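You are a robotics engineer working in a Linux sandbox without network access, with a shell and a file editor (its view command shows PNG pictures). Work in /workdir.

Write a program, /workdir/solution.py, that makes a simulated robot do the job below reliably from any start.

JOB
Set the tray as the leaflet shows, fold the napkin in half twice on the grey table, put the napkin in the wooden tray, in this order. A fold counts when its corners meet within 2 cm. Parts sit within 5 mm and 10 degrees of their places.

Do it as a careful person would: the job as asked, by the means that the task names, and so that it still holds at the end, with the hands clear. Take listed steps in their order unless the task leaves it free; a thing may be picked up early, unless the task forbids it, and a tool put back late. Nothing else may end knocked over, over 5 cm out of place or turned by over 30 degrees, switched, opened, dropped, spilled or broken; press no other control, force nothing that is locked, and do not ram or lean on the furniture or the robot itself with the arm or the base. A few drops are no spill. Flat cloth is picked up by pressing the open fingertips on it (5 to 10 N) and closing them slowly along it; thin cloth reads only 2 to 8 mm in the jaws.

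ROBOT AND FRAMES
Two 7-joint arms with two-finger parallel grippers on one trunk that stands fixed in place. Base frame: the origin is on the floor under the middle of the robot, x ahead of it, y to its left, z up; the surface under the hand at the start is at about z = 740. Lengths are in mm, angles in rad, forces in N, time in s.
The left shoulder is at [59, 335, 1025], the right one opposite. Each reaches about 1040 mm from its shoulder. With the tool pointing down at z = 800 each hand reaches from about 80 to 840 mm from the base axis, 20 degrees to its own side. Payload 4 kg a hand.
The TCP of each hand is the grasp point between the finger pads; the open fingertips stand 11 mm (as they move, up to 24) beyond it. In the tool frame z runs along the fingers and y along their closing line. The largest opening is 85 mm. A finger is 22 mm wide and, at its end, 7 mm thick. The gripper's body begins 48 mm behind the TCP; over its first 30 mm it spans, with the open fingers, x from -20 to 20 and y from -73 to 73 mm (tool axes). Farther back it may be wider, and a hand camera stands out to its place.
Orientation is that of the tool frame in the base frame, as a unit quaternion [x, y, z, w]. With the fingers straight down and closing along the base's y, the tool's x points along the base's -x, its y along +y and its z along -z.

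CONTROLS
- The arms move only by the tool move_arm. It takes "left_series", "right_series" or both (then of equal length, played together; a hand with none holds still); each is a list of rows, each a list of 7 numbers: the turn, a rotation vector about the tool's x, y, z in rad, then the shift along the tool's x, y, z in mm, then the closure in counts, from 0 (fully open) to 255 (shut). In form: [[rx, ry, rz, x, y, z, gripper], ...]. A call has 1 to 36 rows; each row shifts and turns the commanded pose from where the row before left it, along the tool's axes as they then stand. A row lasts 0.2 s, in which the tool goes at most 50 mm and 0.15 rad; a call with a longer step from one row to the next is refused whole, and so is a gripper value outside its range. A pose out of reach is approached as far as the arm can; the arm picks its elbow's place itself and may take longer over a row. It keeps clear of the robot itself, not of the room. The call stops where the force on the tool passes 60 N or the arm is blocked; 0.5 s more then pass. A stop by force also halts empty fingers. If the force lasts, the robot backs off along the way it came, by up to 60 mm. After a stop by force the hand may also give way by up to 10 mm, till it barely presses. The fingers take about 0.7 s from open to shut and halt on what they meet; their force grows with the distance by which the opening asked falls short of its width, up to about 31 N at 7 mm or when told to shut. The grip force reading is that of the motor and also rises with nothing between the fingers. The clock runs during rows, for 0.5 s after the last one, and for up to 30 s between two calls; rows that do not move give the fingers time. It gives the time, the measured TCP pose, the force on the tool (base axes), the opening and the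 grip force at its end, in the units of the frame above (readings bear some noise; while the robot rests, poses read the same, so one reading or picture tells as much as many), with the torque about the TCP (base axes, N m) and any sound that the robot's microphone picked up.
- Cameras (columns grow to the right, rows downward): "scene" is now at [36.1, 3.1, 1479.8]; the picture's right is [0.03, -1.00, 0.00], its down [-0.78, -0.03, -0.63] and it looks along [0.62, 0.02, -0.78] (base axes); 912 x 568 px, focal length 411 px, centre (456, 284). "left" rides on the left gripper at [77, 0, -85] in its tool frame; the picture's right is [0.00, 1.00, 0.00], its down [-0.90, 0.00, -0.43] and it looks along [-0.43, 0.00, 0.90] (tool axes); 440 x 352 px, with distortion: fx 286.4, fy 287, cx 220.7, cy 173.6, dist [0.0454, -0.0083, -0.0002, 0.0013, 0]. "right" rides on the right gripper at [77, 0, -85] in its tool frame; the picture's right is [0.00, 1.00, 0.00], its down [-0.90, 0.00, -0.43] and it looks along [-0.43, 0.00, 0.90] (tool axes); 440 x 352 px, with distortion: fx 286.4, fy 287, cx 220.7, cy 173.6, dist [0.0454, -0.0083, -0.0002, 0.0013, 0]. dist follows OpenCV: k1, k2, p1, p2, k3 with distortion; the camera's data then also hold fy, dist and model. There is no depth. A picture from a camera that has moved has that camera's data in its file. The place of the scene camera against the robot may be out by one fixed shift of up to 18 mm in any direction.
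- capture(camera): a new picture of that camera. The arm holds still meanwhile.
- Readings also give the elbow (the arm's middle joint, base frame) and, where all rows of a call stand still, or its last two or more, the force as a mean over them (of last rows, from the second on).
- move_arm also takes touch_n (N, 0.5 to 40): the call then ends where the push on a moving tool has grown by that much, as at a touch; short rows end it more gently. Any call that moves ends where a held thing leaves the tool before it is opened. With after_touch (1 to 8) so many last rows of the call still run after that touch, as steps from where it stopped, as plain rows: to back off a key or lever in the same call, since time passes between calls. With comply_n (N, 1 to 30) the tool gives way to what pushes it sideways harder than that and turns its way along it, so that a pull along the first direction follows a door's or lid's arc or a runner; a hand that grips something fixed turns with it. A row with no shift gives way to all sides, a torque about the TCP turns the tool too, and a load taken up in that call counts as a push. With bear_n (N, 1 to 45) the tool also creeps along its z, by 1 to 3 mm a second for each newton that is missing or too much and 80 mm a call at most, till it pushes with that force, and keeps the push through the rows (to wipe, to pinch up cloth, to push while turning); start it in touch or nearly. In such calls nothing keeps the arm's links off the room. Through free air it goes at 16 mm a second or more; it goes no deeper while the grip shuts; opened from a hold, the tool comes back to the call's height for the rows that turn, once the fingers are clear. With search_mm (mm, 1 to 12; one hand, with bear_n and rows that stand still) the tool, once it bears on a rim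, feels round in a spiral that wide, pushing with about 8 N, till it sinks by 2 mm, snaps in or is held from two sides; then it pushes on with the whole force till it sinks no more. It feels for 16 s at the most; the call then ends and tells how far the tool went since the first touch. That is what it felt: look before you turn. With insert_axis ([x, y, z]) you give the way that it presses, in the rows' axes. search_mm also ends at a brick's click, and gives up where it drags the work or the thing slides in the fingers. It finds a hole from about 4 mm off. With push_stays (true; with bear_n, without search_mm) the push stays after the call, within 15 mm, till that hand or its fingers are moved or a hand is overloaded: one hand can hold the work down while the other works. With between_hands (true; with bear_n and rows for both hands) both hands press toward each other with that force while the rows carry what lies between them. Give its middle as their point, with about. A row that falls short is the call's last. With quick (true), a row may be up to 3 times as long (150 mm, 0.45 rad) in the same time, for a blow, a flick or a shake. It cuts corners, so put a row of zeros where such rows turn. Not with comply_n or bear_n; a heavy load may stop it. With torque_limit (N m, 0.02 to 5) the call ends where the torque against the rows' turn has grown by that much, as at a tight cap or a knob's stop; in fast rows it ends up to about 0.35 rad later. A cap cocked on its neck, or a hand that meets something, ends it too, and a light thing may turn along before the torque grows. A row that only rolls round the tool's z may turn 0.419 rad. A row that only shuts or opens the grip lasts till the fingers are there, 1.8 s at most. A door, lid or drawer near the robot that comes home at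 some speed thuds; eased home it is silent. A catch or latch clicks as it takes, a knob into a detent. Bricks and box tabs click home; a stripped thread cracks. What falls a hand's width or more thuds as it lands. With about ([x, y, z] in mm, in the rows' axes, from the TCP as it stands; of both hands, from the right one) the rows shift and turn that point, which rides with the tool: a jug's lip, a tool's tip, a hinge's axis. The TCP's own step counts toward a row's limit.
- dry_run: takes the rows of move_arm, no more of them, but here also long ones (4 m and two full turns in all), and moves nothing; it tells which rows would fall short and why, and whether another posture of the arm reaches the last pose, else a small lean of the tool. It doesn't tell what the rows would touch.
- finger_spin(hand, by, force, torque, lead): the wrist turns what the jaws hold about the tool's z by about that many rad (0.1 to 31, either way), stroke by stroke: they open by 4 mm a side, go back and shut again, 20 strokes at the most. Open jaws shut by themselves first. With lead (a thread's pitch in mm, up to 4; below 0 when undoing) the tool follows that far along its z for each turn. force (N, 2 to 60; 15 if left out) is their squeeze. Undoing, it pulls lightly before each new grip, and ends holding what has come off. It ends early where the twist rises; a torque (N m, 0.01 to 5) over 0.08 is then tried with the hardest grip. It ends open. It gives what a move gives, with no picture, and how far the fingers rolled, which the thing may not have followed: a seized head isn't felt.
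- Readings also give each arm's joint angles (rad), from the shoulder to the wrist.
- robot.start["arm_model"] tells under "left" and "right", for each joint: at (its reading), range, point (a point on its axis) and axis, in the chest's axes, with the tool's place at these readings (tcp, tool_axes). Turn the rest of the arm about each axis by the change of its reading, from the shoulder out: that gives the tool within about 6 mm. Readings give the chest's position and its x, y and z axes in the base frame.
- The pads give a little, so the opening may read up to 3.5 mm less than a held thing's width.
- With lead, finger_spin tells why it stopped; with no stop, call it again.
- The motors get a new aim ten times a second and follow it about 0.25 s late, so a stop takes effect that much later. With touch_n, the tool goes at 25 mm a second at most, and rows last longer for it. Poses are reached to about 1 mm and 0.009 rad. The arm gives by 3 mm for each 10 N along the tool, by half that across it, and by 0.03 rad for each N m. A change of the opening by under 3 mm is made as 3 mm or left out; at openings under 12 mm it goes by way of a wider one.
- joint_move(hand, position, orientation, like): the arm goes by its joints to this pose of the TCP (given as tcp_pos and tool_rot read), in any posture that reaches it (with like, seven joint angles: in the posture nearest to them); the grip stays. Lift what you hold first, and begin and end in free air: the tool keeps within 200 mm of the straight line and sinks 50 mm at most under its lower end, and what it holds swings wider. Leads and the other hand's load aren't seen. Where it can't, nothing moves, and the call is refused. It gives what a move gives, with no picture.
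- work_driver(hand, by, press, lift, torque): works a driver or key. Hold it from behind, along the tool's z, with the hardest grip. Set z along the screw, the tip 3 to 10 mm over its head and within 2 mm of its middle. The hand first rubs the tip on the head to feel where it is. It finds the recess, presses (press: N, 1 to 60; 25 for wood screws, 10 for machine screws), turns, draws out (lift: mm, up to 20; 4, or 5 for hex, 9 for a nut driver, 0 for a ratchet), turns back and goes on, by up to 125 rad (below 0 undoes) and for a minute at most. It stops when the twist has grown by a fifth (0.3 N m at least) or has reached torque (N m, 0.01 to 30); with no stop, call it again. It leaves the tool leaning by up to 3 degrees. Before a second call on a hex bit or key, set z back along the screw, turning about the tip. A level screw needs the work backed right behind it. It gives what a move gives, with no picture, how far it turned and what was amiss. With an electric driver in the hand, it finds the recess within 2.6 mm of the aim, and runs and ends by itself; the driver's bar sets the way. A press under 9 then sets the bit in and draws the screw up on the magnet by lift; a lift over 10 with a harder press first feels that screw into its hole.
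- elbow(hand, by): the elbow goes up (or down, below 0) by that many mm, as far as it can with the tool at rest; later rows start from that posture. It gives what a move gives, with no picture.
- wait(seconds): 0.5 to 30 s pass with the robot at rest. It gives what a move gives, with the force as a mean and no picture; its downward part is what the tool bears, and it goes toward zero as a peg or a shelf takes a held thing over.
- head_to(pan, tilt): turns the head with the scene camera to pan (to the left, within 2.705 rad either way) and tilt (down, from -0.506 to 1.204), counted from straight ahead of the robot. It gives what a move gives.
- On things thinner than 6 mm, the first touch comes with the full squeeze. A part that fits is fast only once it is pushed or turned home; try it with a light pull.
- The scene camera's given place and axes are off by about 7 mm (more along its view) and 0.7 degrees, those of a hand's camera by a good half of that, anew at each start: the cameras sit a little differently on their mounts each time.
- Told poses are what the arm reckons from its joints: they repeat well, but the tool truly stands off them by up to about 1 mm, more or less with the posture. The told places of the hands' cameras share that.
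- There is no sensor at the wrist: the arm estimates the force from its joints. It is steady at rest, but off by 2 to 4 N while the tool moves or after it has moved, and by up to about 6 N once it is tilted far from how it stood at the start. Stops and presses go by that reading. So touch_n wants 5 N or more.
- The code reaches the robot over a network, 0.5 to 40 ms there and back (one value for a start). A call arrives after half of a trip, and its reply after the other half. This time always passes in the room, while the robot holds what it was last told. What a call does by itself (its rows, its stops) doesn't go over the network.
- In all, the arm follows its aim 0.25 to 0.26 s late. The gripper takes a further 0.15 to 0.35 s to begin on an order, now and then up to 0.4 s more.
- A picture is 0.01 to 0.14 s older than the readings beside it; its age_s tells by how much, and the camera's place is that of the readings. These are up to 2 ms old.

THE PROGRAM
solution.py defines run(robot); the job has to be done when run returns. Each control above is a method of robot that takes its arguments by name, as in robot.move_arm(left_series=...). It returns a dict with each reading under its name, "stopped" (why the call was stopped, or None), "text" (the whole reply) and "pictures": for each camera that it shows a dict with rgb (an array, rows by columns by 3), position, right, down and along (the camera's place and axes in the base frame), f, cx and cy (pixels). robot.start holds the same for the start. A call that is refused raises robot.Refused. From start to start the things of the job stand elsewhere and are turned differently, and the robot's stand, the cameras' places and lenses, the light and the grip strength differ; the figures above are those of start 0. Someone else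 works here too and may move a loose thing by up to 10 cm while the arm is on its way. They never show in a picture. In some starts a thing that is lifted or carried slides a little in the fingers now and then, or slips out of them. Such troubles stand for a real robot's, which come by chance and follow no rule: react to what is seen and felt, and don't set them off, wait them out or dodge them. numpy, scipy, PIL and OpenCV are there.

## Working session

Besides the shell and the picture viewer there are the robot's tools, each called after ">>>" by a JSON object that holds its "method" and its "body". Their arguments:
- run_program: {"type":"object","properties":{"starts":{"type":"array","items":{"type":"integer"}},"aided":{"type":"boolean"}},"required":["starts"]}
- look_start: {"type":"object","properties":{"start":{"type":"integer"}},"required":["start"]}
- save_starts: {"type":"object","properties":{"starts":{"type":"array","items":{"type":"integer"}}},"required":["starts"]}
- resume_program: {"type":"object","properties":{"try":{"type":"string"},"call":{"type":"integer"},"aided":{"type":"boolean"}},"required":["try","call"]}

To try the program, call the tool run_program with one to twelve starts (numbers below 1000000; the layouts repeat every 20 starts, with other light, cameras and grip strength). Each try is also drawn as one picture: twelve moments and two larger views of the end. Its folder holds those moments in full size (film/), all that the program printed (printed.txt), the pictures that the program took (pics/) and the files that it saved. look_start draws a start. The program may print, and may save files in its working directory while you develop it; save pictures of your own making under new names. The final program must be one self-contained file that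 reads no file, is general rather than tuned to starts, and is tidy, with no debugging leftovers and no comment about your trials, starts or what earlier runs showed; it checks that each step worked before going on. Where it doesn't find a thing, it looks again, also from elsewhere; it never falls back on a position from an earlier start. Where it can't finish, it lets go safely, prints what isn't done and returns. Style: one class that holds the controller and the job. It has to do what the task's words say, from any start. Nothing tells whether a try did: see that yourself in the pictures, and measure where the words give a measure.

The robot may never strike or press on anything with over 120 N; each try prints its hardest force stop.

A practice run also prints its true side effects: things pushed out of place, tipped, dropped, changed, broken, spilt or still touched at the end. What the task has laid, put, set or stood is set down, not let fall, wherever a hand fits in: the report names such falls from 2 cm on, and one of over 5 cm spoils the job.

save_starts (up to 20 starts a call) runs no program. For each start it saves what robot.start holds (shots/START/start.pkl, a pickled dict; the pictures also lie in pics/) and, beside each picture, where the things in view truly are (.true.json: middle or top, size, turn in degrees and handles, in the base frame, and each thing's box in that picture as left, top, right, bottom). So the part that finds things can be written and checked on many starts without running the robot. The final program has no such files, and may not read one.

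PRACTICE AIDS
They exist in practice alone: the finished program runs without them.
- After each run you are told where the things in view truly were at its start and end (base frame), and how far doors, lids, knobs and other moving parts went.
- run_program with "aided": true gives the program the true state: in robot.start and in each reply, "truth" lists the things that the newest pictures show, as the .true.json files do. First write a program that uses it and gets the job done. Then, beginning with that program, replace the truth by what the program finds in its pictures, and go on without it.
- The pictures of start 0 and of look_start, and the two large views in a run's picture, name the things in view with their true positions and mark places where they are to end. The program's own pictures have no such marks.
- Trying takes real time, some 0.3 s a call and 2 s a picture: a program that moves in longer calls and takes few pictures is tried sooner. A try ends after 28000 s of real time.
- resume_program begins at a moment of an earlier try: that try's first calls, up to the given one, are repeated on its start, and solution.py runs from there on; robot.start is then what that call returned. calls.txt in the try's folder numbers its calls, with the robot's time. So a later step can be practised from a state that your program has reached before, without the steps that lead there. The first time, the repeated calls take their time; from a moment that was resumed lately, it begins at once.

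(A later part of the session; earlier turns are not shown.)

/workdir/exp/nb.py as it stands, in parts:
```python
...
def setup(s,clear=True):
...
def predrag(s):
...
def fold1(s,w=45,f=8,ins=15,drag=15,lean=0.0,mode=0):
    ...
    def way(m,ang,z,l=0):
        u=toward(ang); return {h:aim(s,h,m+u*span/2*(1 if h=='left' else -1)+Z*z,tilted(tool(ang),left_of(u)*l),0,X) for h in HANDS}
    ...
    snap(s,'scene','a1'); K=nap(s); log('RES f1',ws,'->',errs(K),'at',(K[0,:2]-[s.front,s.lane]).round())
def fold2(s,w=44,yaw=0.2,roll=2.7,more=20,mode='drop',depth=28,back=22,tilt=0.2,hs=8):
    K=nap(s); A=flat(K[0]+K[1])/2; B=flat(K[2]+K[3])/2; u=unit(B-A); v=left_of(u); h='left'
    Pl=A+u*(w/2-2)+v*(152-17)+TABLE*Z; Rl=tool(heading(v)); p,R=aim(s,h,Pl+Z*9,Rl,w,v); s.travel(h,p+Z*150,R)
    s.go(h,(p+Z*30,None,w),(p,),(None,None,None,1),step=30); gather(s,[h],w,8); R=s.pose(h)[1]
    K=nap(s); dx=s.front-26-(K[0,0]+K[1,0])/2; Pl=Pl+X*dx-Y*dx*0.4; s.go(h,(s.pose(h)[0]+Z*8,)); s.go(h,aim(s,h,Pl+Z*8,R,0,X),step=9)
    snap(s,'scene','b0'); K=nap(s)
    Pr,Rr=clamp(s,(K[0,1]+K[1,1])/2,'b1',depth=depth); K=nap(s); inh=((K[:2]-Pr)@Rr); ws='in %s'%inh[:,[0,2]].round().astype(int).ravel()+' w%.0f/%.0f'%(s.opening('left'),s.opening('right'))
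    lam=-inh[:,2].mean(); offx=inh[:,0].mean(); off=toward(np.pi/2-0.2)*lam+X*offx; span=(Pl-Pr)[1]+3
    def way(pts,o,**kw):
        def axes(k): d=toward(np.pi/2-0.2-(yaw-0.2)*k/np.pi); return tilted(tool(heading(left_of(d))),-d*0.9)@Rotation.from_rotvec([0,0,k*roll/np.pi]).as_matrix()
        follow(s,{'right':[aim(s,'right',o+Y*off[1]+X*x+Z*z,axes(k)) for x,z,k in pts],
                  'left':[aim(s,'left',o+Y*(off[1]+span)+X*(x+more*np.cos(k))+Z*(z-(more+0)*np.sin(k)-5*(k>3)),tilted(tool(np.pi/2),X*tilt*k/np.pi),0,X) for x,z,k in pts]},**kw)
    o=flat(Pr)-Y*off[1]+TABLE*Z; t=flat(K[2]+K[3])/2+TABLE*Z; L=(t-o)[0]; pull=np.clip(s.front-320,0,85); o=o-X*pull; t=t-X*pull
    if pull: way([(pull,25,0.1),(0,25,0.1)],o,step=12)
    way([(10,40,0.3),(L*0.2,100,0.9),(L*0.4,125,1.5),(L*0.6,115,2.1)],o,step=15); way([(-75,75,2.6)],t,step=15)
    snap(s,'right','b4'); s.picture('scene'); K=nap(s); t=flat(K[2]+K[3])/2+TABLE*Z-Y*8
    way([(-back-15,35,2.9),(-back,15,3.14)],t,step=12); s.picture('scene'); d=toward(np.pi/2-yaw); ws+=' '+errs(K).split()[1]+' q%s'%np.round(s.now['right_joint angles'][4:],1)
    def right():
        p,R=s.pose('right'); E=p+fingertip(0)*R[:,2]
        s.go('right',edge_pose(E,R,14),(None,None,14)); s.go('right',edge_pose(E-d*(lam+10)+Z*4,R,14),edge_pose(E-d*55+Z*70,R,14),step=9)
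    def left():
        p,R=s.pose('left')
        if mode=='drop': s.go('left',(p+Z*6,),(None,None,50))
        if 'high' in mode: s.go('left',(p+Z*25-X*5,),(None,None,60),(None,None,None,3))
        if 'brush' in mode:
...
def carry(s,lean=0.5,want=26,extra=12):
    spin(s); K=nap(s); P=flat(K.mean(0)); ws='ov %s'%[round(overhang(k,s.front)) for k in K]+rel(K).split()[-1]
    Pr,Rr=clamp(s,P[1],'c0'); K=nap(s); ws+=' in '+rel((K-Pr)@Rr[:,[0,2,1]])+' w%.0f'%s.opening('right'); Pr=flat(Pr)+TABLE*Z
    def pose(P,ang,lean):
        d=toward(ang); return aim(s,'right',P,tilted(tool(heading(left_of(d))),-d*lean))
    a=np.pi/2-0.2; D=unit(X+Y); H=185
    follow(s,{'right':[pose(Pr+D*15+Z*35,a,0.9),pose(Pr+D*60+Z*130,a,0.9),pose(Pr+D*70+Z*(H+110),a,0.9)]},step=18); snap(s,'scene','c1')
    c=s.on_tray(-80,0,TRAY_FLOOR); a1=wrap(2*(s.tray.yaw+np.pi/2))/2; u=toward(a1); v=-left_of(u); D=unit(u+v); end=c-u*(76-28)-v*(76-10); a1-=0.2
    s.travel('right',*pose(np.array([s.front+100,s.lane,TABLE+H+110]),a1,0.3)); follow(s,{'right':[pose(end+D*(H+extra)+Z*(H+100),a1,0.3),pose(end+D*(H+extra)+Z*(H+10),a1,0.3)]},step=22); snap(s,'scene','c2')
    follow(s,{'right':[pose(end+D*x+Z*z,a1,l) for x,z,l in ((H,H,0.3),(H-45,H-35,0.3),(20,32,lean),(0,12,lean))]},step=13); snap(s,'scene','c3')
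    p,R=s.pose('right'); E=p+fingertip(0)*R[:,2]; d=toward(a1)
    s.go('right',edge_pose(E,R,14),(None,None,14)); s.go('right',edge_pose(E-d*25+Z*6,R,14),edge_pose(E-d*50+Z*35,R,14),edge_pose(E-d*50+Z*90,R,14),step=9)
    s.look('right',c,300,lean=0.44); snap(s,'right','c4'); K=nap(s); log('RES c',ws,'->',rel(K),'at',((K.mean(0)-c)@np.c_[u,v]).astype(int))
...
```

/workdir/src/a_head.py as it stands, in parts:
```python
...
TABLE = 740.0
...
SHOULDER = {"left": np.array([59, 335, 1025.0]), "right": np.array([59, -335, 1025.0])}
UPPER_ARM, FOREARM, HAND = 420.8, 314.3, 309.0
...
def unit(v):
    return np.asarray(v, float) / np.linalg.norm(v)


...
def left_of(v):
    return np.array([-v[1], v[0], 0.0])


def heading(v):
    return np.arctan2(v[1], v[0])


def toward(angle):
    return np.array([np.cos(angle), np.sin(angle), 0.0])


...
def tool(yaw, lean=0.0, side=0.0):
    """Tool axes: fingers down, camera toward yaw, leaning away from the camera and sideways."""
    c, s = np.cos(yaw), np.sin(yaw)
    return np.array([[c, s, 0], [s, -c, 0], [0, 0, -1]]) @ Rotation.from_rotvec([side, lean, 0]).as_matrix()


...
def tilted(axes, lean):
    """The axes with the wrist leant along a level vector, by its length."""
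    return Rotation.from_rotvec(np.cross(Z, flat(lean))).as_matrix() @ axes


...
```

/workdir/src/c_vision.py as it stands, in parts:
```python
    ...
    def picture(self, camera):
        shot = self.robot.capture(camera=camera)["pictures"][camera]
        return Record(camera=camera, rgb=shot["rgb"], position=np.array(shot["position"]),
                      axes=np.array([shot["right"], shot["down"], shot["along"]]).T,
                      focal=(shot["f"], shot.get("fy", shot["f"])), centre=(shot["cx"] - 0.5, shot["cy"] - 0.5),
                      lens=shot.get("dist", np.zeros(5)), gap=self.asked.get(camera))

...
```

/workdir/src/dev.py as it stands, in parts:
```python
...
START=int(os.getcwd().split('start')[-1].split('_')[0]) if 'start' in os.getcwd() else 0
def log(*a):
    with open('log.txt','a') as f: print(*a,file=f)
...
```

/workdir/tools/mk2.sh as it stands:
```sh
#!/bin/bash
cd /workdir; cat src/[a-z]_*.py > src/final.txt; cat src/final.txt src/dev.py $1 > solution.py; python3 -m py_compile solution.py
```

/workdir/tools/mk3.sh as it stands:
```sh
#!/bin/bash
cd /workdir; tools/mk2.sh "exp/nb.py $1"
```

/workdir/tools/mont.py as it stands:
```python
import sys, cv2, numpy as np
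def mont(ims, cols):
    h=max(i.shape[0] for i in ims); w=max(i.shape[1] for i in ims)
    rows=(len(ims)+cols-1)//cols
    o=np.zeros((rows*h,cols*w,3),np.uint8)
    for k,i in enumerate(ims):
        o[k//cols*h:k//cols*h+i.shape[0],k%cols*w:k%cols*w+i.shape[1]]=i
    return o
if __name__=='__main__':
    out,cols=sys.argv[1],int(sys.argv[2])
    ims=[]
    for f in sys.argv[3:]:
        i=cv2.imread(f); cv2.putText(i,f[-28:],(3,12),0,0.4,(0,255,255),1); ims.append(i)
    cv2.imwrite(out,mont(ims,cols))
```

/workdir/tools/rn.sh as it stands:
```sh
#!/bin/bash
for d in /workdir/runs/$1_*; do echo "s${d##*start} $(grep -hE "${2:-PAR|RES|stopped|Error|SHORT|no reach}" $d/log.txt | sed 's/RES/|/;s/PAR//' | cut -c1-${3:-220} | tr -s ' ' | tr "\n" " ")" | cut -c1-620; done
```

```bash
cd /workdir; cat src/c_vision.py
```

```text
    # ------------------------------------------------------------------ seeing

    def picture(self, camera):
        shot = self.robot.capture(camera=camera)["pictures"][camera]
        return Record(camera=camera, rgb=shot["rgb"], position=np.array(shot["position"]),
                      axes=np.array([shot["right"], shot["down"], shot["along"]]).T,
                      focal=(shot["f"], shot.get("fy", shot["f"])), centre=(shot["cx"] - 0.5, shot["cy"] - 0.5),
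                      lens=shot.get("dist", np.zeros(5)), gap=self.asked.get(camera))

    def look(self, hand, target, distance, yaw=0.0, lean=0.3):
        self.travel(hand, *self.viewpoint(hand, target, distance, yaw, lean))
        return self.picture(hand)

    def camera_pose(self, pic):
        mount = self.mount[pic.camera]
        return pic.position + pic.axes @ mount[:3], pic.axes @ Rotation.from_rotvec(mount[3:]).as_matrix()

    def project(self, pic, points):
        """Column and row of the points, and whether they are in view and not behind the fingers."""
        eye, axes = self.camera_pose(pic)
        local = (points - eye) @ axes
        x, y = np.moveaxis(local[..., :2] / np.maximum(local[..., 2:], 1), -1, 0)
        k1, k2, p1, p2, k3 = pic.lens
        r2 = np.minimum(x * x + y * y, 2)
        radial = 1 + r2 * (k1 + r2 * (k2 + r2 * k3))
        col = pic.focal[0] * (x * radial + 2 * p1 * x * y + p2 * (r2 + 2 * x * x)) + pic.centre[0]
        row = pic.focal[1] * (y * radial + 2 * p2 * x * y + p1 * (r2 + 2 * y * y)) + pic.centre[1]
        rows, cols = pic.rgb.shape[:2]
        seen = (col > 2) & (col < cols - 3) & (row > 2) & (row < rows - 3)
        if pic.gap == OPEN:
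            seen &= (row < pic.centre[1] + 35) | (abs(col - pic.centre[0]) < 86)
        elif pic.gap is not None:
            seen &= row < pic.centre[1] + 12
        return col, row, seen

    def overhead(self, pic, low, high):
        """The picture as seen from above between two corners on the table, with edges and hues.

        An edge is a complex number with twice the gradient's angle, and a size of about 1
        wherever the picture has a clear line, be it bright or in shadow.
        """
        eye, axes = self.camera_pose(pic)
        scale = max(pic.focal[0] * axes[2, 2] / (TABLE + 20 - eye[2]), 0.6)
        x, y = np.meshgrid(*[np.arange(low[i], high[i], 1 / scale) for i in (0, 1)], indexing="ij")
        col, row, seen = self.project(pic, np.stack([x, y, np.full_like(x, TABLE)], -1))
        rgb = cv2.remap(pic.rgb, col.astype(np.float32), row.astype(np.float32), cv2.INTER_LINEAR)
        logs = np.log(cv2.GaussianBlur(rgb / np.float32(self.grey.get(pic.camera, 1)), (0, 0), 0.8) + 12)
        slope = np.gradient(logs, axis=0) + 1j * np.gradient(logs, axis=1)
        power = (abs(slope) ** 2).sum(2) + 1e-9
        usual = cv2.GaussianBlur(power, (0, 0), 3) + power / 2 + 0.03 ** 2
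        warm, yellow = logs[..., 0] - logs[..., 1], logs[..., 1] - logs[..., 2]
        hues = {"blue": warm + yellow < -0.35,
                "red": (warm > 0.4) & (yellow < 0.75 * warm),
                "yellow": (yellow > 0.45) & (warm < 0.4),
                "wood": (warm > 0.15) & (warm < 0.6) & (yellow > 0.2),
                "grey": (abs(warm) < 0.25) & (abs(yellow) < 0.4)}
        return Record(rgb=rgb, seen=seen, light=logs.mean(2), warm=warm, yellow=yellow, hues=hues,
                      edge=seen * (slope ** 2).sum(2) / np.sqrt(power * usual),
                      low=np.array(low[:2]), scale=scale, foot=complex(*eye[:2]), height=eye[2] - TABLE)

    def learn_grey(self, pics, low, high):
        """Takes the colour that prevails on this part of the table as the camera's grey."""
        views = [self.overhead(pic, low, high) for pic in pics]
        pixels = np.vstack([view.rgb[view.seen] for view in views]) + 1.0
        self.grey[pics[0].camera] = np.median(pixels / pixels.mean(1, keepdims=True), axis=0)

    @staticmethod
    def sample(view, layer, at, smooth=False):
        """Values of a layer at table points given as x + iy; zero outside the view."""
        i, j = (at.real - view.low[0]) * view.scale, (at.imag - view.low[1]) * view.scale
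        if smooth:
            return map_coordinates(layer, [i, j], order=1)
        i, j = np.rint(i).astype(int), np.rint(j).astype(int)
        rows, cols = layer.shape
        return layer[i.clip(0, rows - 1), j.clip(0, cols - 1)] * ((i >= 0) & (i < rows) & (j >= 0) & (j < cols))

    @staticmethod
    def cast(view, points, poses, base):
        """Where the points of a thing at these poses (x, y, yaw) appear in the view, and their normals."""
        turn = np.exp(1j * poses[:, 2:])
        at = poses[:, :1] + 1j * poses[:, 1:2] + turn * (points[:, 0] + 1j * points[:, 1])
        growth = view.height / (view.height - base - points[:, 2])
        return view.foot + (at - view.foot) * growth, turn * np.exp(1j * points[:, 3])

    @staticmethod
    def silhouette(view, body, poses, base):
        """Outline points and normals of a round body, as the hull of its circles in the view."""
        radius, height = np.array(body, float).T
        growth = view.height / (view.height - base - height)
        radius = radius * growth
        offset = poses[:, :1] + 1j * poses[:, 1:2] - view.foot + 1e-6
        around = np.exp(1j * np.arange(20) * np.pi / 10)
        outer = (abs(offset)[..., None] * growth * around.real[:, None] + radius).argmax(2)
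        normals = [offset / abs(offset) * around]
        points = [view.foot + offset * growth[outer] + normals[0] * radius[outer]]
        if height[-2] - height[-1] > 20:
            share = np.linspace(0.15, 0.85, 5)
            slant = np.arccos(np.clip((radius[-1] - radius[-2]) / abs(offset) / (growth[-2] - growth[-1]), -1, 1))
            for side in (-1, 1):
                normals.append(offset / abs(offset) * np.exp(1j * side * slant) * np.ones(5))
                points.append(view.foot + offset * np.interp(share, (0, 1), growth[-2:])
                              + normals[-1] * np.interp(share, (0, 1), radius[-2:]))
        return np.hstack(points), np.hstack(normals)

    def match(self, views, kind, poses, base, smooth=False):
        """How well a thing of this kind explains the views at each pose: up to about 0.8."""
        shape = SHAPES[kind]
        edges, hue, weight = np.zeros((3, len(poses)))
        for view in views:
            spots = self.cast(view, shape.spots, poses, base)[0]
            some = self.sample(view, view.seen, spots.mean(1))
            at, normal = self.cast(view, shape.rims, poses[some], base)
            if hasattr(shape, "body"):
                at, normal = map(np.hstack, zip((at, normal), self.silhouette(view, shape.body, poses[some], base)))
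            share = self.sample(view, view.seen, at).mean(1)
            edges[some] += (self.sample(view, view.edge, at, smooth) / normal ** 2).real.mean(1)
            hue[some] += share * self.sample(view, view.hues[shape.hue], spots[some]).mean(1)
            weight[some] += share
        return edges / (weight + 0.2) * np.minimum(2 * hue / (weight + 1e-6), 1)

    def best_match(self, views, kind, poses, base=0.0, step=1.0):
        """The thing at the best of these poses, refined, with its score."""
        if not len(poses):
            return Record(kind=kind, score=0.0)
        scores = [self.match(views, kind, poses[i:i + 20000], base) for i in range(0, len(poses), 20000)]
        pose = poses[np.concatenate(scores).argmax()]
        size = np.linalg.norm(SHAPES[kind].rims[:, :2], axis=1).max(initial=0)
        for fine in (step, step / 3, step / 8):
            shifts = np.arange(-3, 4) * fine
            near = pose + grid(shifts, shifts, shifts / size if size > 30 else [0])
            scores = self.match(views, kind, near, base, smooth=True)
            pose = near[scores.argmax()]
        return Record(kind=kind, at=np.r_[pose[:2], TABLE + base], yaw=pose[2], score=scores.max())

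    def search(self, views, kind, places, base=0.0):
        """The best match for a part among these places (x, y)."""
        shape, poses = SHAPES[kind], np.c_[places, np.zeros(len(places))]
        if shape.hue != "grey":
            middle = np.array([[0, 0, shape.spots[0, 2], 0]])
            spread = np.ones((3, 3) if kind == "spoon" else (25, 25))
            poses = poses[sum(self.sample(view, cv2.dilate(np.uint8(view.hues[shape.hue] & view.seen), spread),
                                          self.cast(view, middle, poses, base)[0][:, 0]) for view in views) > 0]
        if kind == "spoon":
            poses = (poses[:, None] + grid([0], [0], np.arange(0, 2 * np.pi, 0.07))).reshape(-1, 3)
        return self.best_match(views, kind, poses, base)

    @staticmethod
    def front_edge(views):
        """The x at which the dark floor gives way to the table."""
        xs = np.arange(150, 520, 0.5)
        rises = []
        for view in views:
            at = xs[:, None] + 1j * np.arange(-350, 350, 10)
            rise = np.gradient(BreakfastJob.sample(view, view.light, at, smooth=True), axis=0)
            whole = cv2.erode(np.uint8(view.seen), np.ones((7, 7)), borderValue=0)
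            rises.append(rise * BreakfastJob.sample(view, whole, at))
        return xs[np.hstack(rises).sum(1).argmax()]
```

```bash
cd /workdir; cat src/d_tray.py src/z_tail.py; cat tools/off.py tools/mo.py
```

```text
    # ------------------------------------------------------------------ finding the tray

    def on_tray(self, x, y, height=RECESS_FLOOR):
        along = toward(self.tray.yaw)
        return self.tray.at + np.multiply.outer(x, along) + np.multiply.outer(y, left_of(along)) \
            + np.multiply.outer(height, Z)

    def off_tray(self, places):
        """How far these places lie outside the tray's outline; negative inside."""
        local = (places[..., :2] - self.tray.at[:2]) @ [1, 1j] * np.exp(-1j * self.tray.yaw)
        return np.maximum(abs(local.real) - 190, abs(local.imag) - 115)

    def recess_edges(self, pic, reach):
        """For each recess point that shows: the nearest rim in the picture, its normal and a weight."""
        x, y, height, normal = RECESSES.T[..., None]
        steps = np.arange(-reach, reach + 0.1, 0.25)
        col, row, seen = self.project(pic, self.on_tray(x + steps * np.cos(normal), y + steps * np.sin(normal), height))
        logs = cv2.GaussianBlur(np.log(pic.rgb / np.float32(self.grey[pic.camera]) + 7), (0, 0), 0.7)
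        red, green, blue = (map_coordinates(logs[..., i], [row, col], order=1) for i in range(3))
        rise = 4 * np.gradient(red + green, axis=1) / 2
        index, each = rise.argmax(1), np.arange(len(rise))
        wood = ((red - green > 0.12) & (red - green < 0.75) & (green - blue > 0.1)).all(1)
        good = seen.all(1) & wood & (index > 0) & (index < len(steps) - 1) & (rise[each, index] > 0.04)
        ends = [np.hstack(self.project(pic, self.on_tray(x - s * np.sin(normal), y + s * np.cos(normal), height))[:2])
                for s in (-1, 1)]
        across = (ends[1] - ends[0]) @ [[0, 1], [-1, 0]]
        across *= (np.minimum(rise[each, index] / 0.12, 1) / np.linalg.norm(across, axis=1))[:, None]
        return good, np.c_[col[each, index], row[each, index]][good], across[good]

    def fit_tray(self, pics, calibrate=False):
        """Fits the tray's pose, and on demand the camera's mount, to the rims of the recesses."""
        camera = pics[0].camera
        first = np.r_[self.tray.at[:2], self.tray.yaw]
        leeway = np.array([10, 10, 0.03, 4, 4, 4, 0.005, 0.005, 0.005])

        def misfit(values, edges):
            self.tray.at, self.tray.yaw = np.r_[values[:2], TABLE], values[2]
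            if calibrate:
                self.mount[camera] = values[3:].copy()
            points = self.on_tray(*RECESSES.T[:3])
            gaps = [((np.transpose(self.project(pic, points[good])[:2]) - pixels) * across).sum(1)
                    for pic, (good, pixels, across) in zip(pics, edges)]
            drift = np.r_[values[:3] - first, values[3:]] / leeway[:len(values)]
            return np.concatenate(gaps + [np.repeat(drift / 2, 12 if calibrate else 1)])

        values = np.r_[first, self.mount[camera]] if calibrate else first
        for reach in (8, 6, 4, 3, 2) if calibrate else (4, 3, 2):
            edges = [self.recess_edges(pic, reach) for pic in pics]
            values = least_squares(misfit, values, args=(edges,), loss="soft_l1", f_scale=0.5,
                                   x_scale=leeway[:len(values)]).x
            gaps = misfit(values, edges)
        return (abs(gaps) < 1).sum()

    def spot_tray(self):
        """Finds the table's edge and the tray roughly with the head's camera."""
        for pan in (0.0, -0.3, 0.3):
            self.now = self.robot.head_to(pan=pan, tilt=0.95)
            pic = self.picture("scene")
            self.front = self.front_edge([self.overhead(pic, (140, -400), (540, 400))])
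            self.learn_grey([pic], (self.front + 20, -350), (self.front + 130, 400))
            view = self.overhead(pic, (self.front, -650), (self.front + 650, 450))
            poses = grid(self.front + np.arange(130, 480, 6), np.arange(-400, 200, 6), np.arange(0, 2 * np.pi, 0.05))
            wood = cv2.blur(np.float32(view.hues["wood"]), (100, 100))
            poses = poses[self.sample(view, wood, poses[:, :2] @ [1, 1j]) > 0.7]
            self.tray = self.best_match([view], "tray", poses, step=2)
            if self.tray.score > 0.15:
                return
        raise RuntimeError("the tray was not found")

    def close_in_on_tray(self, spread):
        """Finds the tray, and which way round it lies, in the right hand's picture of all of it."""
        pic = self.look("right", self.tray.at, 400, lean=0.44)
        view = self.overhead(pic, self.tray.at - 250 - spread, self.tray.at + 250 + spread)
        shifts, turns = np.arange(-spread, spread, 3), np.arange(-spread, spread, 6) / 400
        poses = np.r_[self.tray.at[:2], self.tray.yaw] + grid(shifts, shifts, np.r_[turns, turns + np.pi])
        tray = self.best_match([view], "tray", poses)
        if tray.score < 0.15:
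            raise RuntimeError("the tray was not found from close by")
        self.tray = tray

    def calibrate_on_tray(self):
        """Measures the tray, and how the right camera sits on its hand, from several sides."""
        self.close_in_on_tray(45)
        pics = [self.look("right", self.on_tray(x, y, INSERT_TOP), distance, yaw, lean)
                for x, y, distance, yaw, lean in ((100, -50, 210, 0, 0.2), (150, 0, 230, 1.4, 0.2),
                                                  (100, 0, 230, 2.8, 0), (50, 0, 230, -1.4, 0.2),
                                                  (100, 50, 210, 0, 0.2))]
        if self.fit_tray(pics, calibrate=True) < 200:
            raise RuntimeError("the tray's recesses could not be measured")

    # ------------------------------------------------------------------ finding the parts

    def survey(self):
        """Views of the table's front part, each place from more than one side."""
        stations = ((250, -380), (80, -380), (80, -230), (80, -80), (80, 70), (80, 220), (250, 130), (250, -20))
        pics = [self.look("right", np.array([self.front + x, y, TABLE]), 330) for x, y in stations]
        self.learn_grey(pics, (self.front + 30, -350), (self.front + 150, 200))
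        return [self.overhead(pic, (self.front - 70, -560), (self.front + 480, 450)) for pic in pics]

    @staticmethod
    def discs(things):
        """Rows of x, y, radius and top for these things as obstacles."""
        return np.array([[*(thing.at + x * toward(thing.yaw))[:2], radius, thing.at[2] + SHAPES[thing.kind].height]
                         for thing in things for x, radius in SHAPES[thing.kind].discs]).reshape(-1, 4)

    def vacant(self, places, others):
        """Those of the places (x, y) that none of the other things stands on."""
        discs = self.discs(others)
        return places[(apart(places[:, None], discs) > discs[:, 2] + 5).all(1)]

    def table_places(self):
        places = grid(self.front + np.arange(-4, 400, 2), np.arange(-480, 380, 2))
        return places[self.off_tray(places) > 5]

    def find_parts(self):
        """Finds every loose part and the egg holder; tells salt from pepper by the lighter body."""
        views = []
        for _ in range(2):
            views += self.survey()
            self.parts = []
            for kind, count in PART_COUNTS.items():
                for _ in range(count):
                    part = self.search(views, kind, self.vacant(self.table_places(), self.parts))
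                    if part.score > GOOD_MATCH[kind]:
                        self.parts.append(part)
            if len(self.parts) == sum(PART_COUNTS.values()):
                break
        else:
            raise RuntimeError("not all parts of the tray were found")
        self.front = self.front_edge(views)
        turns = np.arange(0, 2 * np.pi, 0.04)
        poses = [np.c_[egg.at[0] + 37 * np.cos(turns), egg.at[1] + 37 * np.sin(turns), turns]
                 for egg in self.of_kind("egg")]
        holder = self.best_match(views, "holder", np.vstack(poses))
        if holder.score > 0.2:
            self.holder = holder
            for egg in self.of_kind("egg"):
                egg.at[2] += HOLDER_SEAT * (apart(egg.at, holder.at) < 45)
        for shaker in self.of_kind("shaker"):
            pic = self.look("right", shaker.at + 25 * Z, 250, lean=-0.2)
            views.append(self.overhead(pic, shaker.at - 90, shaker.at + 90))
        self.parts.sort(key=lambda part: self.body_light(views, part) if part.kind == "shaker" else 0)

    def of_kind(self, kind):
        return [part for part in self.parts if part.kind == kind]

    def body_light(self, views, shaker):
        """Brightness of a shaker's body against the table round it, in the views from the side."""
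        lights, weights = [], []
        for view in views:
            pose = np.array([[*shaker.at[:2], np.angle(view.foot - complex(*shaker.at[:2]))]])
            body = self.cast(view, grid([14], [-4, 0, 4], [20, 26, 32], [0]), pose, 0)[0]
            table = self.cast(view, circles((34, 0)), pose, 0)[0]
            table = table[self.sample(view, view.seen, table)]
            if self.sample(view, view.seen, body).all():
                lights.append(np.median(self.sample(view, view.light, body))
                              - np.percentile(self.sample(view, view.light, table), 60))
                weights.append((abs(view.foot - complex(*shaker.at[:2])) / view.height) ** 3)
        return np.average(lights, weights=weights)

    def sight(self, part, radius):
        """Looks for the part in the right camera's picture within radius of its place."""
        view = self.overhead(self.picture("right"), part.at - radius - 90, part.at + radius + 90)
        shifts = np.arange(-radius, radius + 1, 1.5)
        others = [other for other in self.parts if other is not part and apart(other.at, part.at) > 15]
        places = self.vacant(part.at[:2] + grid(shifts, shifts), others)
        return self.search([view], part.kind, places, part.at[2] - TABLE)

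    def seek(self, part):
        """Looks again for a part that is not where it was: first round there, then everywhere."""
        others = [other for other in self.parts if other is not part]
        for everywhere in (False, True):
            places = self.vacant(self.table_places(), others)
            if everywhere:
                views = self.survey()
            else:
                places = places[apart(places, part.at) < 140]
                views = [self.overhead(self.look("right", part.at, 330, yaw, lean), part.at - 230, part.at + 230)
                         for yaw, lean in ((-0.7, 0.44), (0.7, 0.1))]
            found = self.search(views, part.kind, places)
            if found.score > GOOD_MATCH[part.kind]:
                part.at, part.yaw = found.at, found.yaw
                return
        raise RuntimeError(f"the {part.kind} is lost")

    # ------------------------------------------------------------------ setting the tray

    @staticmethod
    def clearance(position, axes, opening, discs):
        """Room between the hand at this pose and the obstacles."""
        tip, gap = fingertip(opening), opening / 2
        half = np.vstack([grid([-11, 0, 11], [gap, gap + 7], [tip]),
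                          grid([-11, 0, 11], [gap, gap + 12], [tip - 12, tip - 25, tip - 38]),
                          grid([-16, 0, 16], [gap + 15, gap + 30], [tip - 46]),
                          grid([-20, 20], [0, 25, 50, 70], [-48]),
                          grid([-55, 67, 100], [0, 18], [-78])])
        points = position + np.vstack([half, half * [1, -1, 1]]) @ axes.T
        room = np.maximum(apart(points[:, None], discs) - discs[:, 2], points[:, 2:] - discs[:, 3])
        return room.min(initial=50)

    @staticmethod
    def grasp_pose(kind, at, yaw, axes):
        """The TCP's place for holding a part that stands at this pose."""
        shape = SHAPES[kind]
        point = at + getattr(shape, "offset", 0) * toward(yaw) + (shape.tips + 8 + 7 * abs(axes[2, 0])) * Z
        return point - (fingertip(shape.width) - 8) * axes[:, 2]

    def plan_grasp(self, part, goal, goal_yaw):
        """Tool axes for taking the part and for setting it down, with room round the fingers.

        Both lean alike about the closing line, so that the part arrives upright.
        """
        others = [other for other in self.parts if other is not part]
        around = self.discs(others + [self.holder] * (self.holder is not None and part.kind != "egg"))
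        rim = self.on_tray(*box(0, 0, 364, 214, TRAY_RIM, 14, 0).T[:3])
        around = np.vstack([around, np.c_[rim[:, :2], np.full(len(rim), 9), rim[:, 2]]])
        width = SHAPES[part.kind].width

        def cost(at, yaw, axes, opening):
            position = self.grasp_pose(part.kind, at, yaw, axes)
            twist = abs(wrap(tool_angles(axes)[0] - heading(at - SHOULDER["right"])))
            if twist > 2.85 or not all(NEAREST < self.stretch("right", position + rise * Z, axes) < FARTHEST
                                       for rise in (0, 110)):
                return np.inf
            room = self.clearance(position, axes, opening, around[apart(around, at) > 12])
            return twist + 0.5 * max(0, 10 - room) + 3 * max(0, 3 - room)

        plans = []
        for lean in np.arange(-0.3, 0.51, 0.05):
            if part.kind == "spoon":
                choices = [([part.yaw + turn], [goal_yaw + turn]) for turn in (0, np.pi)]
            else:
                choices = [(np.arange(0, 2 * np.pi, 0.15),) * 2]
            for takes, sets in choices:
                take = min((cost(part.at, part.yaw, tool(yaw, lean), width + 18), yaw) for yaw in takes)
                put = min((cost(goal, goal_yaw, tool(yaw, lean), width + 8), yaw) for yaw in sets)
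                plans.append((take[0] + put[0] + 10 * abs(lean), take[1], put[1], lean))
        total, take, put, lean = min(plans)
        return (tool(take, lean), tool(put, lean)) if total < np.inf else None

    def holds(self, part):
        return abs(self.opening("right") - SHAPES[part.kind].width + 1.5) < 5

    def aim_at(self, part, place):
        """Brings the open hand over the part and makes sure of its pose. Gives the grasp's plan."""
        for _ in range(5):
            plan = self.plan_grasp(part, *place())
            if plan is None:
                return None
            self.travel("right", self.grasp_pose(part.kind, part.at, part.yaw, plan[0]) + 105 * Z, plan[0])
            found = self.sight(part, 20)
            if found.score < GOOD_MATCH[part.kind]:
                self.seek(part)
                continue
            moved, turned = apart(found.at, part.at), wrap(found.yaw - part.yaw)
            part.at, part.yaw = found.at, found.yaw
            if moved < 8 and abs(turned) < 0.15:
                return Rotation.from_rotvec(turned * Z).as_matrix() @ plan[0], plan[1]
        raise RuntimeError(f"the {part.kind} could not be seen clearly")

    def take(self, part, axes):
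        """Takes the part up. Gives how far the TCP is off the planned grip, or None after a miss."""
        width = SHAPES[part.kind].width
        position = self.grasp_pose(part.kind, part.at, part.yaw, axes)
        self.go("right", (position + 45 * Z, axes, width + 18), (None, None, None, 2))
        if not self.go("right", (position, axes), step=5, touch_n=8):
            self.go("right", (None, None, width + 4), (None, None, 0))
            if self.holds(part):
                self.held = part
                slack = (self.pose("right")[0] - position) @ axes * [1, 0, 1]
                self.go("right", (position + 15 * Z,), (position + 95 * Z,), step=15)
                return slack
        self.grip("right", width + 18)
        self.go("right", (position + 105 * Z,), (None, None, OPEN))
        return None

    def put(self, part, place, axes, slack):
        """Carries the held part to the pose that place() gives and sets it down there.

        Where the part comes to bear too high, it may be on a rim: the hand then feels for the
        recess a little to each side.
        """
        def seat():
            at, yaw = place()
            turned = Rotation.from_rotvec((yaw - planned_yaw) * Z).as_matrix() @ axes
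            return self.grasp_pose(part.kind, at, yaw, turned) + turned @ slack, turned

        planned_yaw = place()[1]
        if self.holds(part):
            self.go("right", (seat()[0] + 95 * Z, axes), step=35)
        if self.holds(part):
            self.fit_tray([self.picture("right")])
            position, axes_there = seat()
            self.go("right", (position + 25 * Z, axes_there), (None, None, None, 2))
            ahead = flat(axes_there[:, 0])
            for shift in (0 * ahead, -ahead, ahead, left_of(ahead), -left_of(ahead), 0 * ahead):
                if not self.holds(part):
                    break
                aim = position + 2.5 * shift
                self.go("right", (aim + 12 * Z, axes_there), (None, None, None, 2))
                self.go("right", (aim - 0.5 * Z, axes_there, None, 7), touch_n=6)
                if self.pose("right")[0][2] < position[2] + 2.5:
                    break
        if self.holds(part):
            part.at, part.yaw = place()
        else:
            part.at = flat(self.pose("right")[0]) + TABLE * Z
        self.release()

    def release(self):
        """Lets go of the held part and draws the hand straight up."""
        position = self.pose("right")[0]
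        self.go("right", (None, None, SHAPES[self.held.kind].width + 8), (None, None, None, 2))
        self.held = None
        self.go("right", (position + 20 * Z, None, None, 3), (position + 105 * Z,), (None, None, OPEN))

    def sits(self, part, at, yaw):
        """Whether the picture shows the part at this pose."""
        found = self.sight(part, 1.5 if part.kind == "egg" else 12)
        if found.score < GOOD_MATCH[part.kind]:
            return False
        if part.kind == "egg":
            return apart(found.at, at) < 8
        part.at, part.yaw = found.at, found.yaw
        return apart(found.at, at) < 4 and (part.kind != "spoon" or abs(wrap(found.yaw - yaw)) < 0.12)

    def set_part(self, part, name, place):
        """Brings the part to the pose that place() gives, and checks that it sits there.

        What one grasp cannot bring there is first laid in the compartment, turned half the way.
        """
        def halfway():
            return self.on_tray(*COMPARTMENT, TRAY_FLOOR), half_yaw

        for _ in range(6):
            goal, plan = place, self.aim_at(part, place)
            if plan is None:
                half_yaw = part.yaw + wrap(place()[1] - part.yaw) / 2 * (part.kind == "spoon")
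                goal, plan = halfway, self.aim_at(part, halfway)
            if plan is None:
                raise RuntimeError(f"the {name} is out of reach")
            slack = self.take(part, plan[0])
            if slack is not None:
                self.put(part, goal, plan[1], slack)
                if goal is place and self.sits(part, *place()):
                    return
        raise RuntimeError(f"the {name} could not be set in its place")

    def set_tray(self):
        """The leaflet's steps: pots, lid, cups, eggs, spoons."""
        def recess(xy):
            return lambda: (self.on_tray(*xy), self.tray.yaw + np.pi / 2)

        def atop(bearer, height):
            return lambda: (bearer.at + height * Z, 0.0)

        mustard, = self.of_kind("mustard")
        for part, (name, xy) in zip([mustard] + self.of_kind("shaker"), POT_PLACES.items()):
            self.set_part(part, name, recess(xy))
        self.set_part(self.of_kind("lid")[0], "mustard lid", atop(mustard, LID_SEAT))
        for cup, xy in zip(self.of_kind("cup"), CUP_PLACES):
            self.set_part(cup, "egg cup", recess(xy))
        for egg, cup in zip(self.of_kind("egg"), self.of_kind("cup")):
            self.set_part(egg, "egg", atop(cup, EGG_SEAT))
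        for spoon, xy in zip(self.of_kind("spoon"), SPOON_PLACES):
            self.set_part(spoon, "spoon", recess(xy))

    def find_things(self):
        for hand in HANDS:
            self.park(hand)
        self.spot_tray()
        self.learn_grey([self.look("right", np.array([self.front + 100, -80, TABLE]), 330)],
                        (self.front + 20, -350), (self.front + 150, 200))
        self.calibrate_on_tray()
        self.find_parts()

    def run(self):
        try:
            self.find_things()
            self.set_tray()
        except RuntimeError as trouble:
            print("Not done:", trouble)


def run(robot):
    BreakfastJob(robot).run()
import sys,glob,pickle,types; sys.path.insert(0,'/workdir/tools')
exec(''.join(open(f).read() for f in sorted(glob.glob('/workdir/src/[a-z]_*.py'))))
from mont import mont
def job():
    return BreakfastJob(types.SimpleNamespace(start={}))
def loadp(j,f,mount=None):
    k=pickle.load(open(f,'rb')); c=k['camera']; j.robot.capture=lambda camera:{'pictures':{c:k['pic']}}
    if c in j.asked: j.asked[c]=k['gap']
    j.mount[c]=k['mount'] if mount is None else mount
    if k['grey'] is not None: j.grey[c]=k['grey']
    return j.picture(c),k['truth']
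KN={'egg cup':'cup','boiled egg':'egg','egg spoon':'spoon','salt pot':'shaker','pepper pot':'shaker','mustard pot':'mustard','mustard lid':'lid','breakfast tray':'tray','pulp holder':'holder'}
import sys,cv2,numpy as np,glob
# mo.py cols 'run_start/name[:x0,y0,x1,y1]'...
cols=int(sys.argv[1]); ims=[]; W,H=(440,352) if cols<5 else (330,264)
for g in sys.argv[2:]:
    g,*c=g.split(':')
    for f in sorted(glob.glob('/workdir/runs/'+g+'.png')):
        i=cv2.imread(f)
        if c: x0,y0,x1,y1=map(int,c[0].split(',')); i=i[y0:y1,x0:x1]
        elif i.shape[1]>500: i=i[100:460,180:630]
        i=cv2.resize(i,(W,H),interpolation=cv2.INTER_AREA); cv2.putText(i,f.split('start')[-1][:-4],(3,14),0,0.45,(0,255,255),1); ims.append(i)
while len(ims)%cols: ims.append(np.zeros((H,W,3),np.uint8))
cv2.imwrite('/workdir/view/a.png',np.vstack([np.hstack(ims[i:i+cols]) for i in range(0,len(ims),cols)]))
```

```bash
cd /workdir; tools/rn.sh 043; ls runs/043_start0 | head -40; tail -12 runs/043_start0/calls.txt | cut -c1-250; grep -n "arm_model" -r tools exp | head
```

```text
s0  brush 8 | f1 w2/4 -> A6,-4 B6,-5 at [ 3. 50.]  [60] SHORT ['right(row 3: joint 5, 7 at its end (1 is at the shoulder); short by 7.0 mm and 0']  if st or 'out of reach' in s.now['text']: raise RuntimeError(str(st)[:60]) RuntimeError: None  [64] SHORT ['right(row 1: joint 5, 7 at its end (1 is at the shoulder); short by 11.0 mm and ']  [65] SHORT ['right(row 1: joint 5, 7 at its end (1 is at the shoulder); short by 10.0 mm and '] 
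s10  drop | f1 w2/3 -> A5,-1 B5,-5 at [37. 18.] | f2 in [ 6 -34 1 -32] w5/2 B4,-6 q[ 0.1 -0.2 -0.1] ey331 -> 1,5 7,-1 3,4 M8 A-B [-4. 1.] | c ov [28, 22, 27, 22]M9 in -7,0 -3,-6 -7,1 M8 w3 -> -6,-6 -10,1 -6,2 M10 at [-80 -78] 
s15  brush 8 48 25 | f1 w4/3 -> A6,0 B4,-5 at [3. 2.] | f2 in [ 2 -32 -3 -33] w4/2 B4,-5 q[ 0.2 0. -0.1] ey356 -> 1,7 7,1 3,5 M8 A-B [-4. 0.] | c ov [26, 20, 26, 21]M8 in -5,1 -2,-4 -6,1 M7 w3 -> -2,-5 -7,3 -3,4 M9 at [-80 -76] 
s17  brush 6 30 | f1 w2/2 -> A9,1 B4,-6 at [2. 4.]  [61] SHORT ['right(row 3: joint 5, 7 at its end (1 is at the shoulder); short by 7.0 mm and 0']  if st or 'out of reach' in s.now['text']: raise RuntimeError(str(st)[:60]) RuntimeError: None  [63] stopped: ft hand): the arm was blocked; the commanded pose is now th [577. 142. 798.] w 1.9 F [1.4, 2.1, 0.4] 
s2  drop 10 | f1 w2/3 -> A8,-1 B4,-4 at [-3. 62.]  [65] SHORT ['right(row 2: joint 5, 7 at its end (1 is at the shoulder); short by 7.0 mm and 0']  if st or 'out of reach' in s.now['text']: raise RuntimeError(str(st)[:60]) RuntimeError: None  [69] SHORT ['right(row 1: joint 5, 7 at its end (1 is at the shoulder); short by 11.0 mm and ']  [70] SHORT ['right(row 1: joint 5, 7 at its end (1 is at the shoulder); short by 10.0 mm and '] 
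s4  brush 6 | f1 w3/2 -> A6,-2 B5,-5 at [34. 15.] | f2 in [ 7 -33 1 -34] w4/2 B5,-6 q[ 0.1 -0.2 -0.1] ey399 -> 4,6 -7,1 -12,7 M16 A-B [12. -1.] | c ov [23, 18, 22, 17]M16 in -6,0 0,11 -3,18 M20 w3 -> -6,-4 6,2 11,3 M18 at [-83 -74] 
s5  brush 8 30 | f1 w2/4 -> A5,0 B5,-5 at [4. 2.] | f2 in [ 3 -33 -2 -32] w6/2 B5,-5 q[ 0.2 0. -0.1] ey426 -> -3,6 7,1 3,6 M11 A-B [-6. -0.] | c ov [24, 16, 21, 16]M10 in -7,6 -5,-2 -9,3 M10 w3 -> 3,-5 -6,1 -1,2 M10 at [-83 -67] 
s6  brush 10 | f1 w2/2 -> A8,1 B4,-5 at [37. 3.] | f2 in [ 5 -35 0 -32] w5/2 B5,-4 q[-0.1 -0.1 0. ] ey436 -> 2,8 8,5 3,10 M10 A-B [-4. -4.] | c ov [30, 21, 23, 18]M12 in -9,2 -10,-2 -13,3 M14 w3 -> -4,-8 -8,-4 -4,-4 M9 at [-79 -79] 
a0.png
a1.png
b0.png
b1.png
b4.png
calls.txt
film
film.png
log.txt
p000.pkl
p000.png
p001.pkl
p001.png
p002.pkl
p002.png
p003.pkl
p003.png
p004.pkl
p004.png
p005.pkl
p005.png
p006.pkl
p006.png
p007.pkl
p007.png
pics
printed.txt
solution.py
56 138.1 s move_arm
57 138.2 s capture
58 138.2 s capture
59 139.8 s move_arm
60 140.9 s move_arm
61 143.7 s head_to
62 145.2 s move_arm
63 150.7 s joint_move
64 153.8 s move_arm
65 154.7 s move_arm
66 155.4 s move_arm
67 156.4 s move_arm
```

```bash
cd /workdir; cat > exp/kin.py <<'E'
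import sys; sys.path.insert(0,'/workdir/tools')
from off import *
def qs(p,R,sw):
    w=p-HAND*R[:,2]-SHOULDER['right']; s=np.linalg.norm(w); a=w/s
    up=unit(Z-a*a[2]); out=np.cross(a,up)
    ca=(UPPER_ARM**2+s*s-FOREARM**2)/(2*UPPER_ARM*s); e=UPPER_ARM*(ca*a+np.sqrt(max(1-ca*ca,0))*(np.cos(sw)*up+np.sin(sw)*out))
    f=unit(w-e); y=unit(np.cross(e,f)); F=np.c_[np.cross(y,f),y,f]
    return Rotation.from_matrix(F.T@R).as_euler('ZYZ'),e+SHOULDER['right']
def path(front,y,pull,yaw=0.2,th=0.9,roll=2.7):
    o=front-16-pull; L=293
    P=[(o+pull,0,0),(o,25,.1),(o+10,40,.3),(o+L*.2,100,.9),(o+L*.4,125,1.5),(o+L*.6,115,2.1),(o+L-75,75,2.6),(o+L-37,35,2.9),(o+L-22,15,3.14)]
    d=toward(np.pi/2-yaw)
    for x,z,k in P:
        R=tilted(tool(heading(left_of(d))),-d*th)@Rotation.from_rotvec([0,0,k*roll/np.pi]).as_matrix()
        yield np.array([x,y,TABLE+z])-25*R[:,2],R
for front,pull in ((402,82),(302,0)):
  for sw in (0,0.4,0.7,0.9,1.1):
    Q=np.array([qs(p,R,sw)[0] for p,R in path(front,130,pull)]); E=[qs(p,R,sw)[1] for p,R in path(front,130,pull)]
    print(front,sw,'q5',np.unwrap(-Q[:,0]).round(1),'q6',Q[:,1].round(1),'q7',np.unwrap(np.pi-Q[:,2]).round(1),E[0].round())
E
python3 exp/kin.py
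```

```text
402 0 q5 [-2.4 -2.6 -2.6 -2.3 -2.  -1.8 -1.8 -1.8 -1.7] q6 [0.9 1.  1.  0.7 0.7 0.7 0.7 0.7 0.7] q7 [4.7 4.7 4.5 3.7 3.  2.3 1.9 1.6 1.4] [ 336. -125. 1262.]
402 0.4 q5 [-2.7 -2.9 -2.9 -2.7 -2.3 -1.9 -1.8 -1.6 -1.6] q6 [0.7 0.9 0.8 0.5 0.3 0.3 0.3 0.4 0.4] q7 [5.2 5.2 5.  4.3 3.4 2.5 2.  1.7 1.4] [ 404. -223. 1238.]
402 0.7 q5 [-3.  -3.1 -3.2 -3.3 -3.2 -2.8 -2.  -1.3 -1.2] q6 [0.6 0.9 0.8 0.5 0.2 0.1 0.1 0.1 0.1] q7 [5.6 5.6 5.4 4.9 4.4 3.6 2.4 1.6 1.3] [ 443. -292. 1191.]
402 0.9 q5 [3.  3.  2.9 2.7 2.4 2.1 1.9 1.2 0.7] q6 [0.6 0.9 0.8 0.5 0.3 0.2 0.1 0.1 0.1] q7 [6.  5.8 5.7 5.3 5.1 5.1 4.9 5.5 5.7] [ 461. -332. 1148.]
402 1.1 q5 [2.8 2.8 2.8 2.5 2.2 1.9 1.8 1.5 1.4] q6 [0.6 0.9 0.9 0.6 0.5 0.3 0.3 0.2 0.2] q7 [ 0.1 -0.2 -0.3 -0.6 -0.8 -0.9 -1.1 -1.1 -1.1] [ 472. -365. 1098.]
302 0 q5 [-2.7 -2.7 -2.7 -2.4 -2.1 -1.9 -1.9 -1.8 -1.8] q6 [1.1 1.1 1.  0.8 0.7 0.7 0.7 0.7 0.7] q7 [4.9 4.7 4.5 3.8 3.  2.4 1.9 1.7 1.5] [ 287.  -63. 1251.]
302 0.4 q5 [-2.9 -2.9 -2.9 -2.8 -2.5 -2.1 -1.9 -1.8 -1.7] q6 [1.  0.9 0.9 0.6 0.4 0.3 0.3 0.4 0.4] q7 [5.3 5.2 5.  4.3 3.5 2.7 2.2 1.8 1.6] [ 377. -147. 1227.]
302 0.7 q5 [-3.1 -3.2 -3.2 -3.3 -3.3 -3.  -2.5 -1.8 -1.6] q6 [1.  0.9 0.9 0.5 0.3 0.1 0.1 0.1 0.1] q7 [5.6 5.6 5.4 4.9 4.5 3.8 2.9 2.1 1.7] [ 429. -209. 1180.]
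302 0.9 q5 [3.  3.  2.9 2.7 2.5 2.3 2.2 2.  1.6] q6 [1.  0.9 0.9 0.6 0.4 0.2 0.1 0.1 0. ] q7 [5.9 5.8 5.7 5.3 5.  4.8 4.5 4.6 4.8] [ 455. -246. 1136.]
302 1.1 q5 [2.9 2.8 2.8 2.5 2.2 2.  1.9 1.7 1.7] q6 [1.  1.  0.9 0.7 0.5 0.4 0.3 0.2 0.2] q7 [6.1 6.  5.9 5.6 5.4 5.2 5.  5.  4.9] [ 472. -279. 1086.]
```

```bash
cd /workdir; python3 - <<'E'
s=open('exp/nb.py').read()
s=s.replace("def fold2(s,w=44,","def qlog(s,t): log('Q',t,np.round(s.now['right_joint angles'][2:],1),np.round(s.now['right_elbow'][1:]))\ndef fold2(s,el=(),w=44,")
s=s.replace("    if pull: way([(pull,25,0.1),(0,25,0.1)],o,step=12)\n","""    def elb(i):
        qlog(s,i)
        if i in el: s.now=s.robot.elbow(hand='right',by=120); qlog(s,'e')
    elb(0)
    if pull: way([(pull,25,0.1),(0,25,0.1)],o,step=12)
    elb(1)
""")
s=s.replace("way([(10,40,0.3),(L*0.2,100,0.9),(L*0.4,125,1.5),(L*0.6,115,2.1)],o,step=15); way([(-75,75,2.6)],t,step=15)","way([(10,40,0.3),(L*0.2,100,0.9)],o,step=15); elb(2); way([(L*0.4,125,1.5),(L*0.6,115,2.1)],o,step=15); elb(3); way([(-75,75,2.6)],t,step=15); elb(4)")
s=s.replace("back=22","back=18").replace("end=c-u*(76-28)","end=c-u*(76-38)").replace("t,step=12); s.picture('scene');","t,step=12); qlog(s,5); s.picture('scene');")
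open('exp/nb.py','w').write(s)
E
cat > exp/n1.py <<'E'
S={0:dict(el=(0,)),2:dict(el=(2,)),17:dict(el=(0,2,3)),7:dict(el=(1,))}
def main(s):
    W=S[START%20]; log('PAR',*W.values())
    setup(s); s.robot.ey=0; predrag(s); fold1(s); fold2(s,mode='brush',**W); carry(s)
E
tools/mk3.sh exp/n1.py
```

```text
(no output)
```

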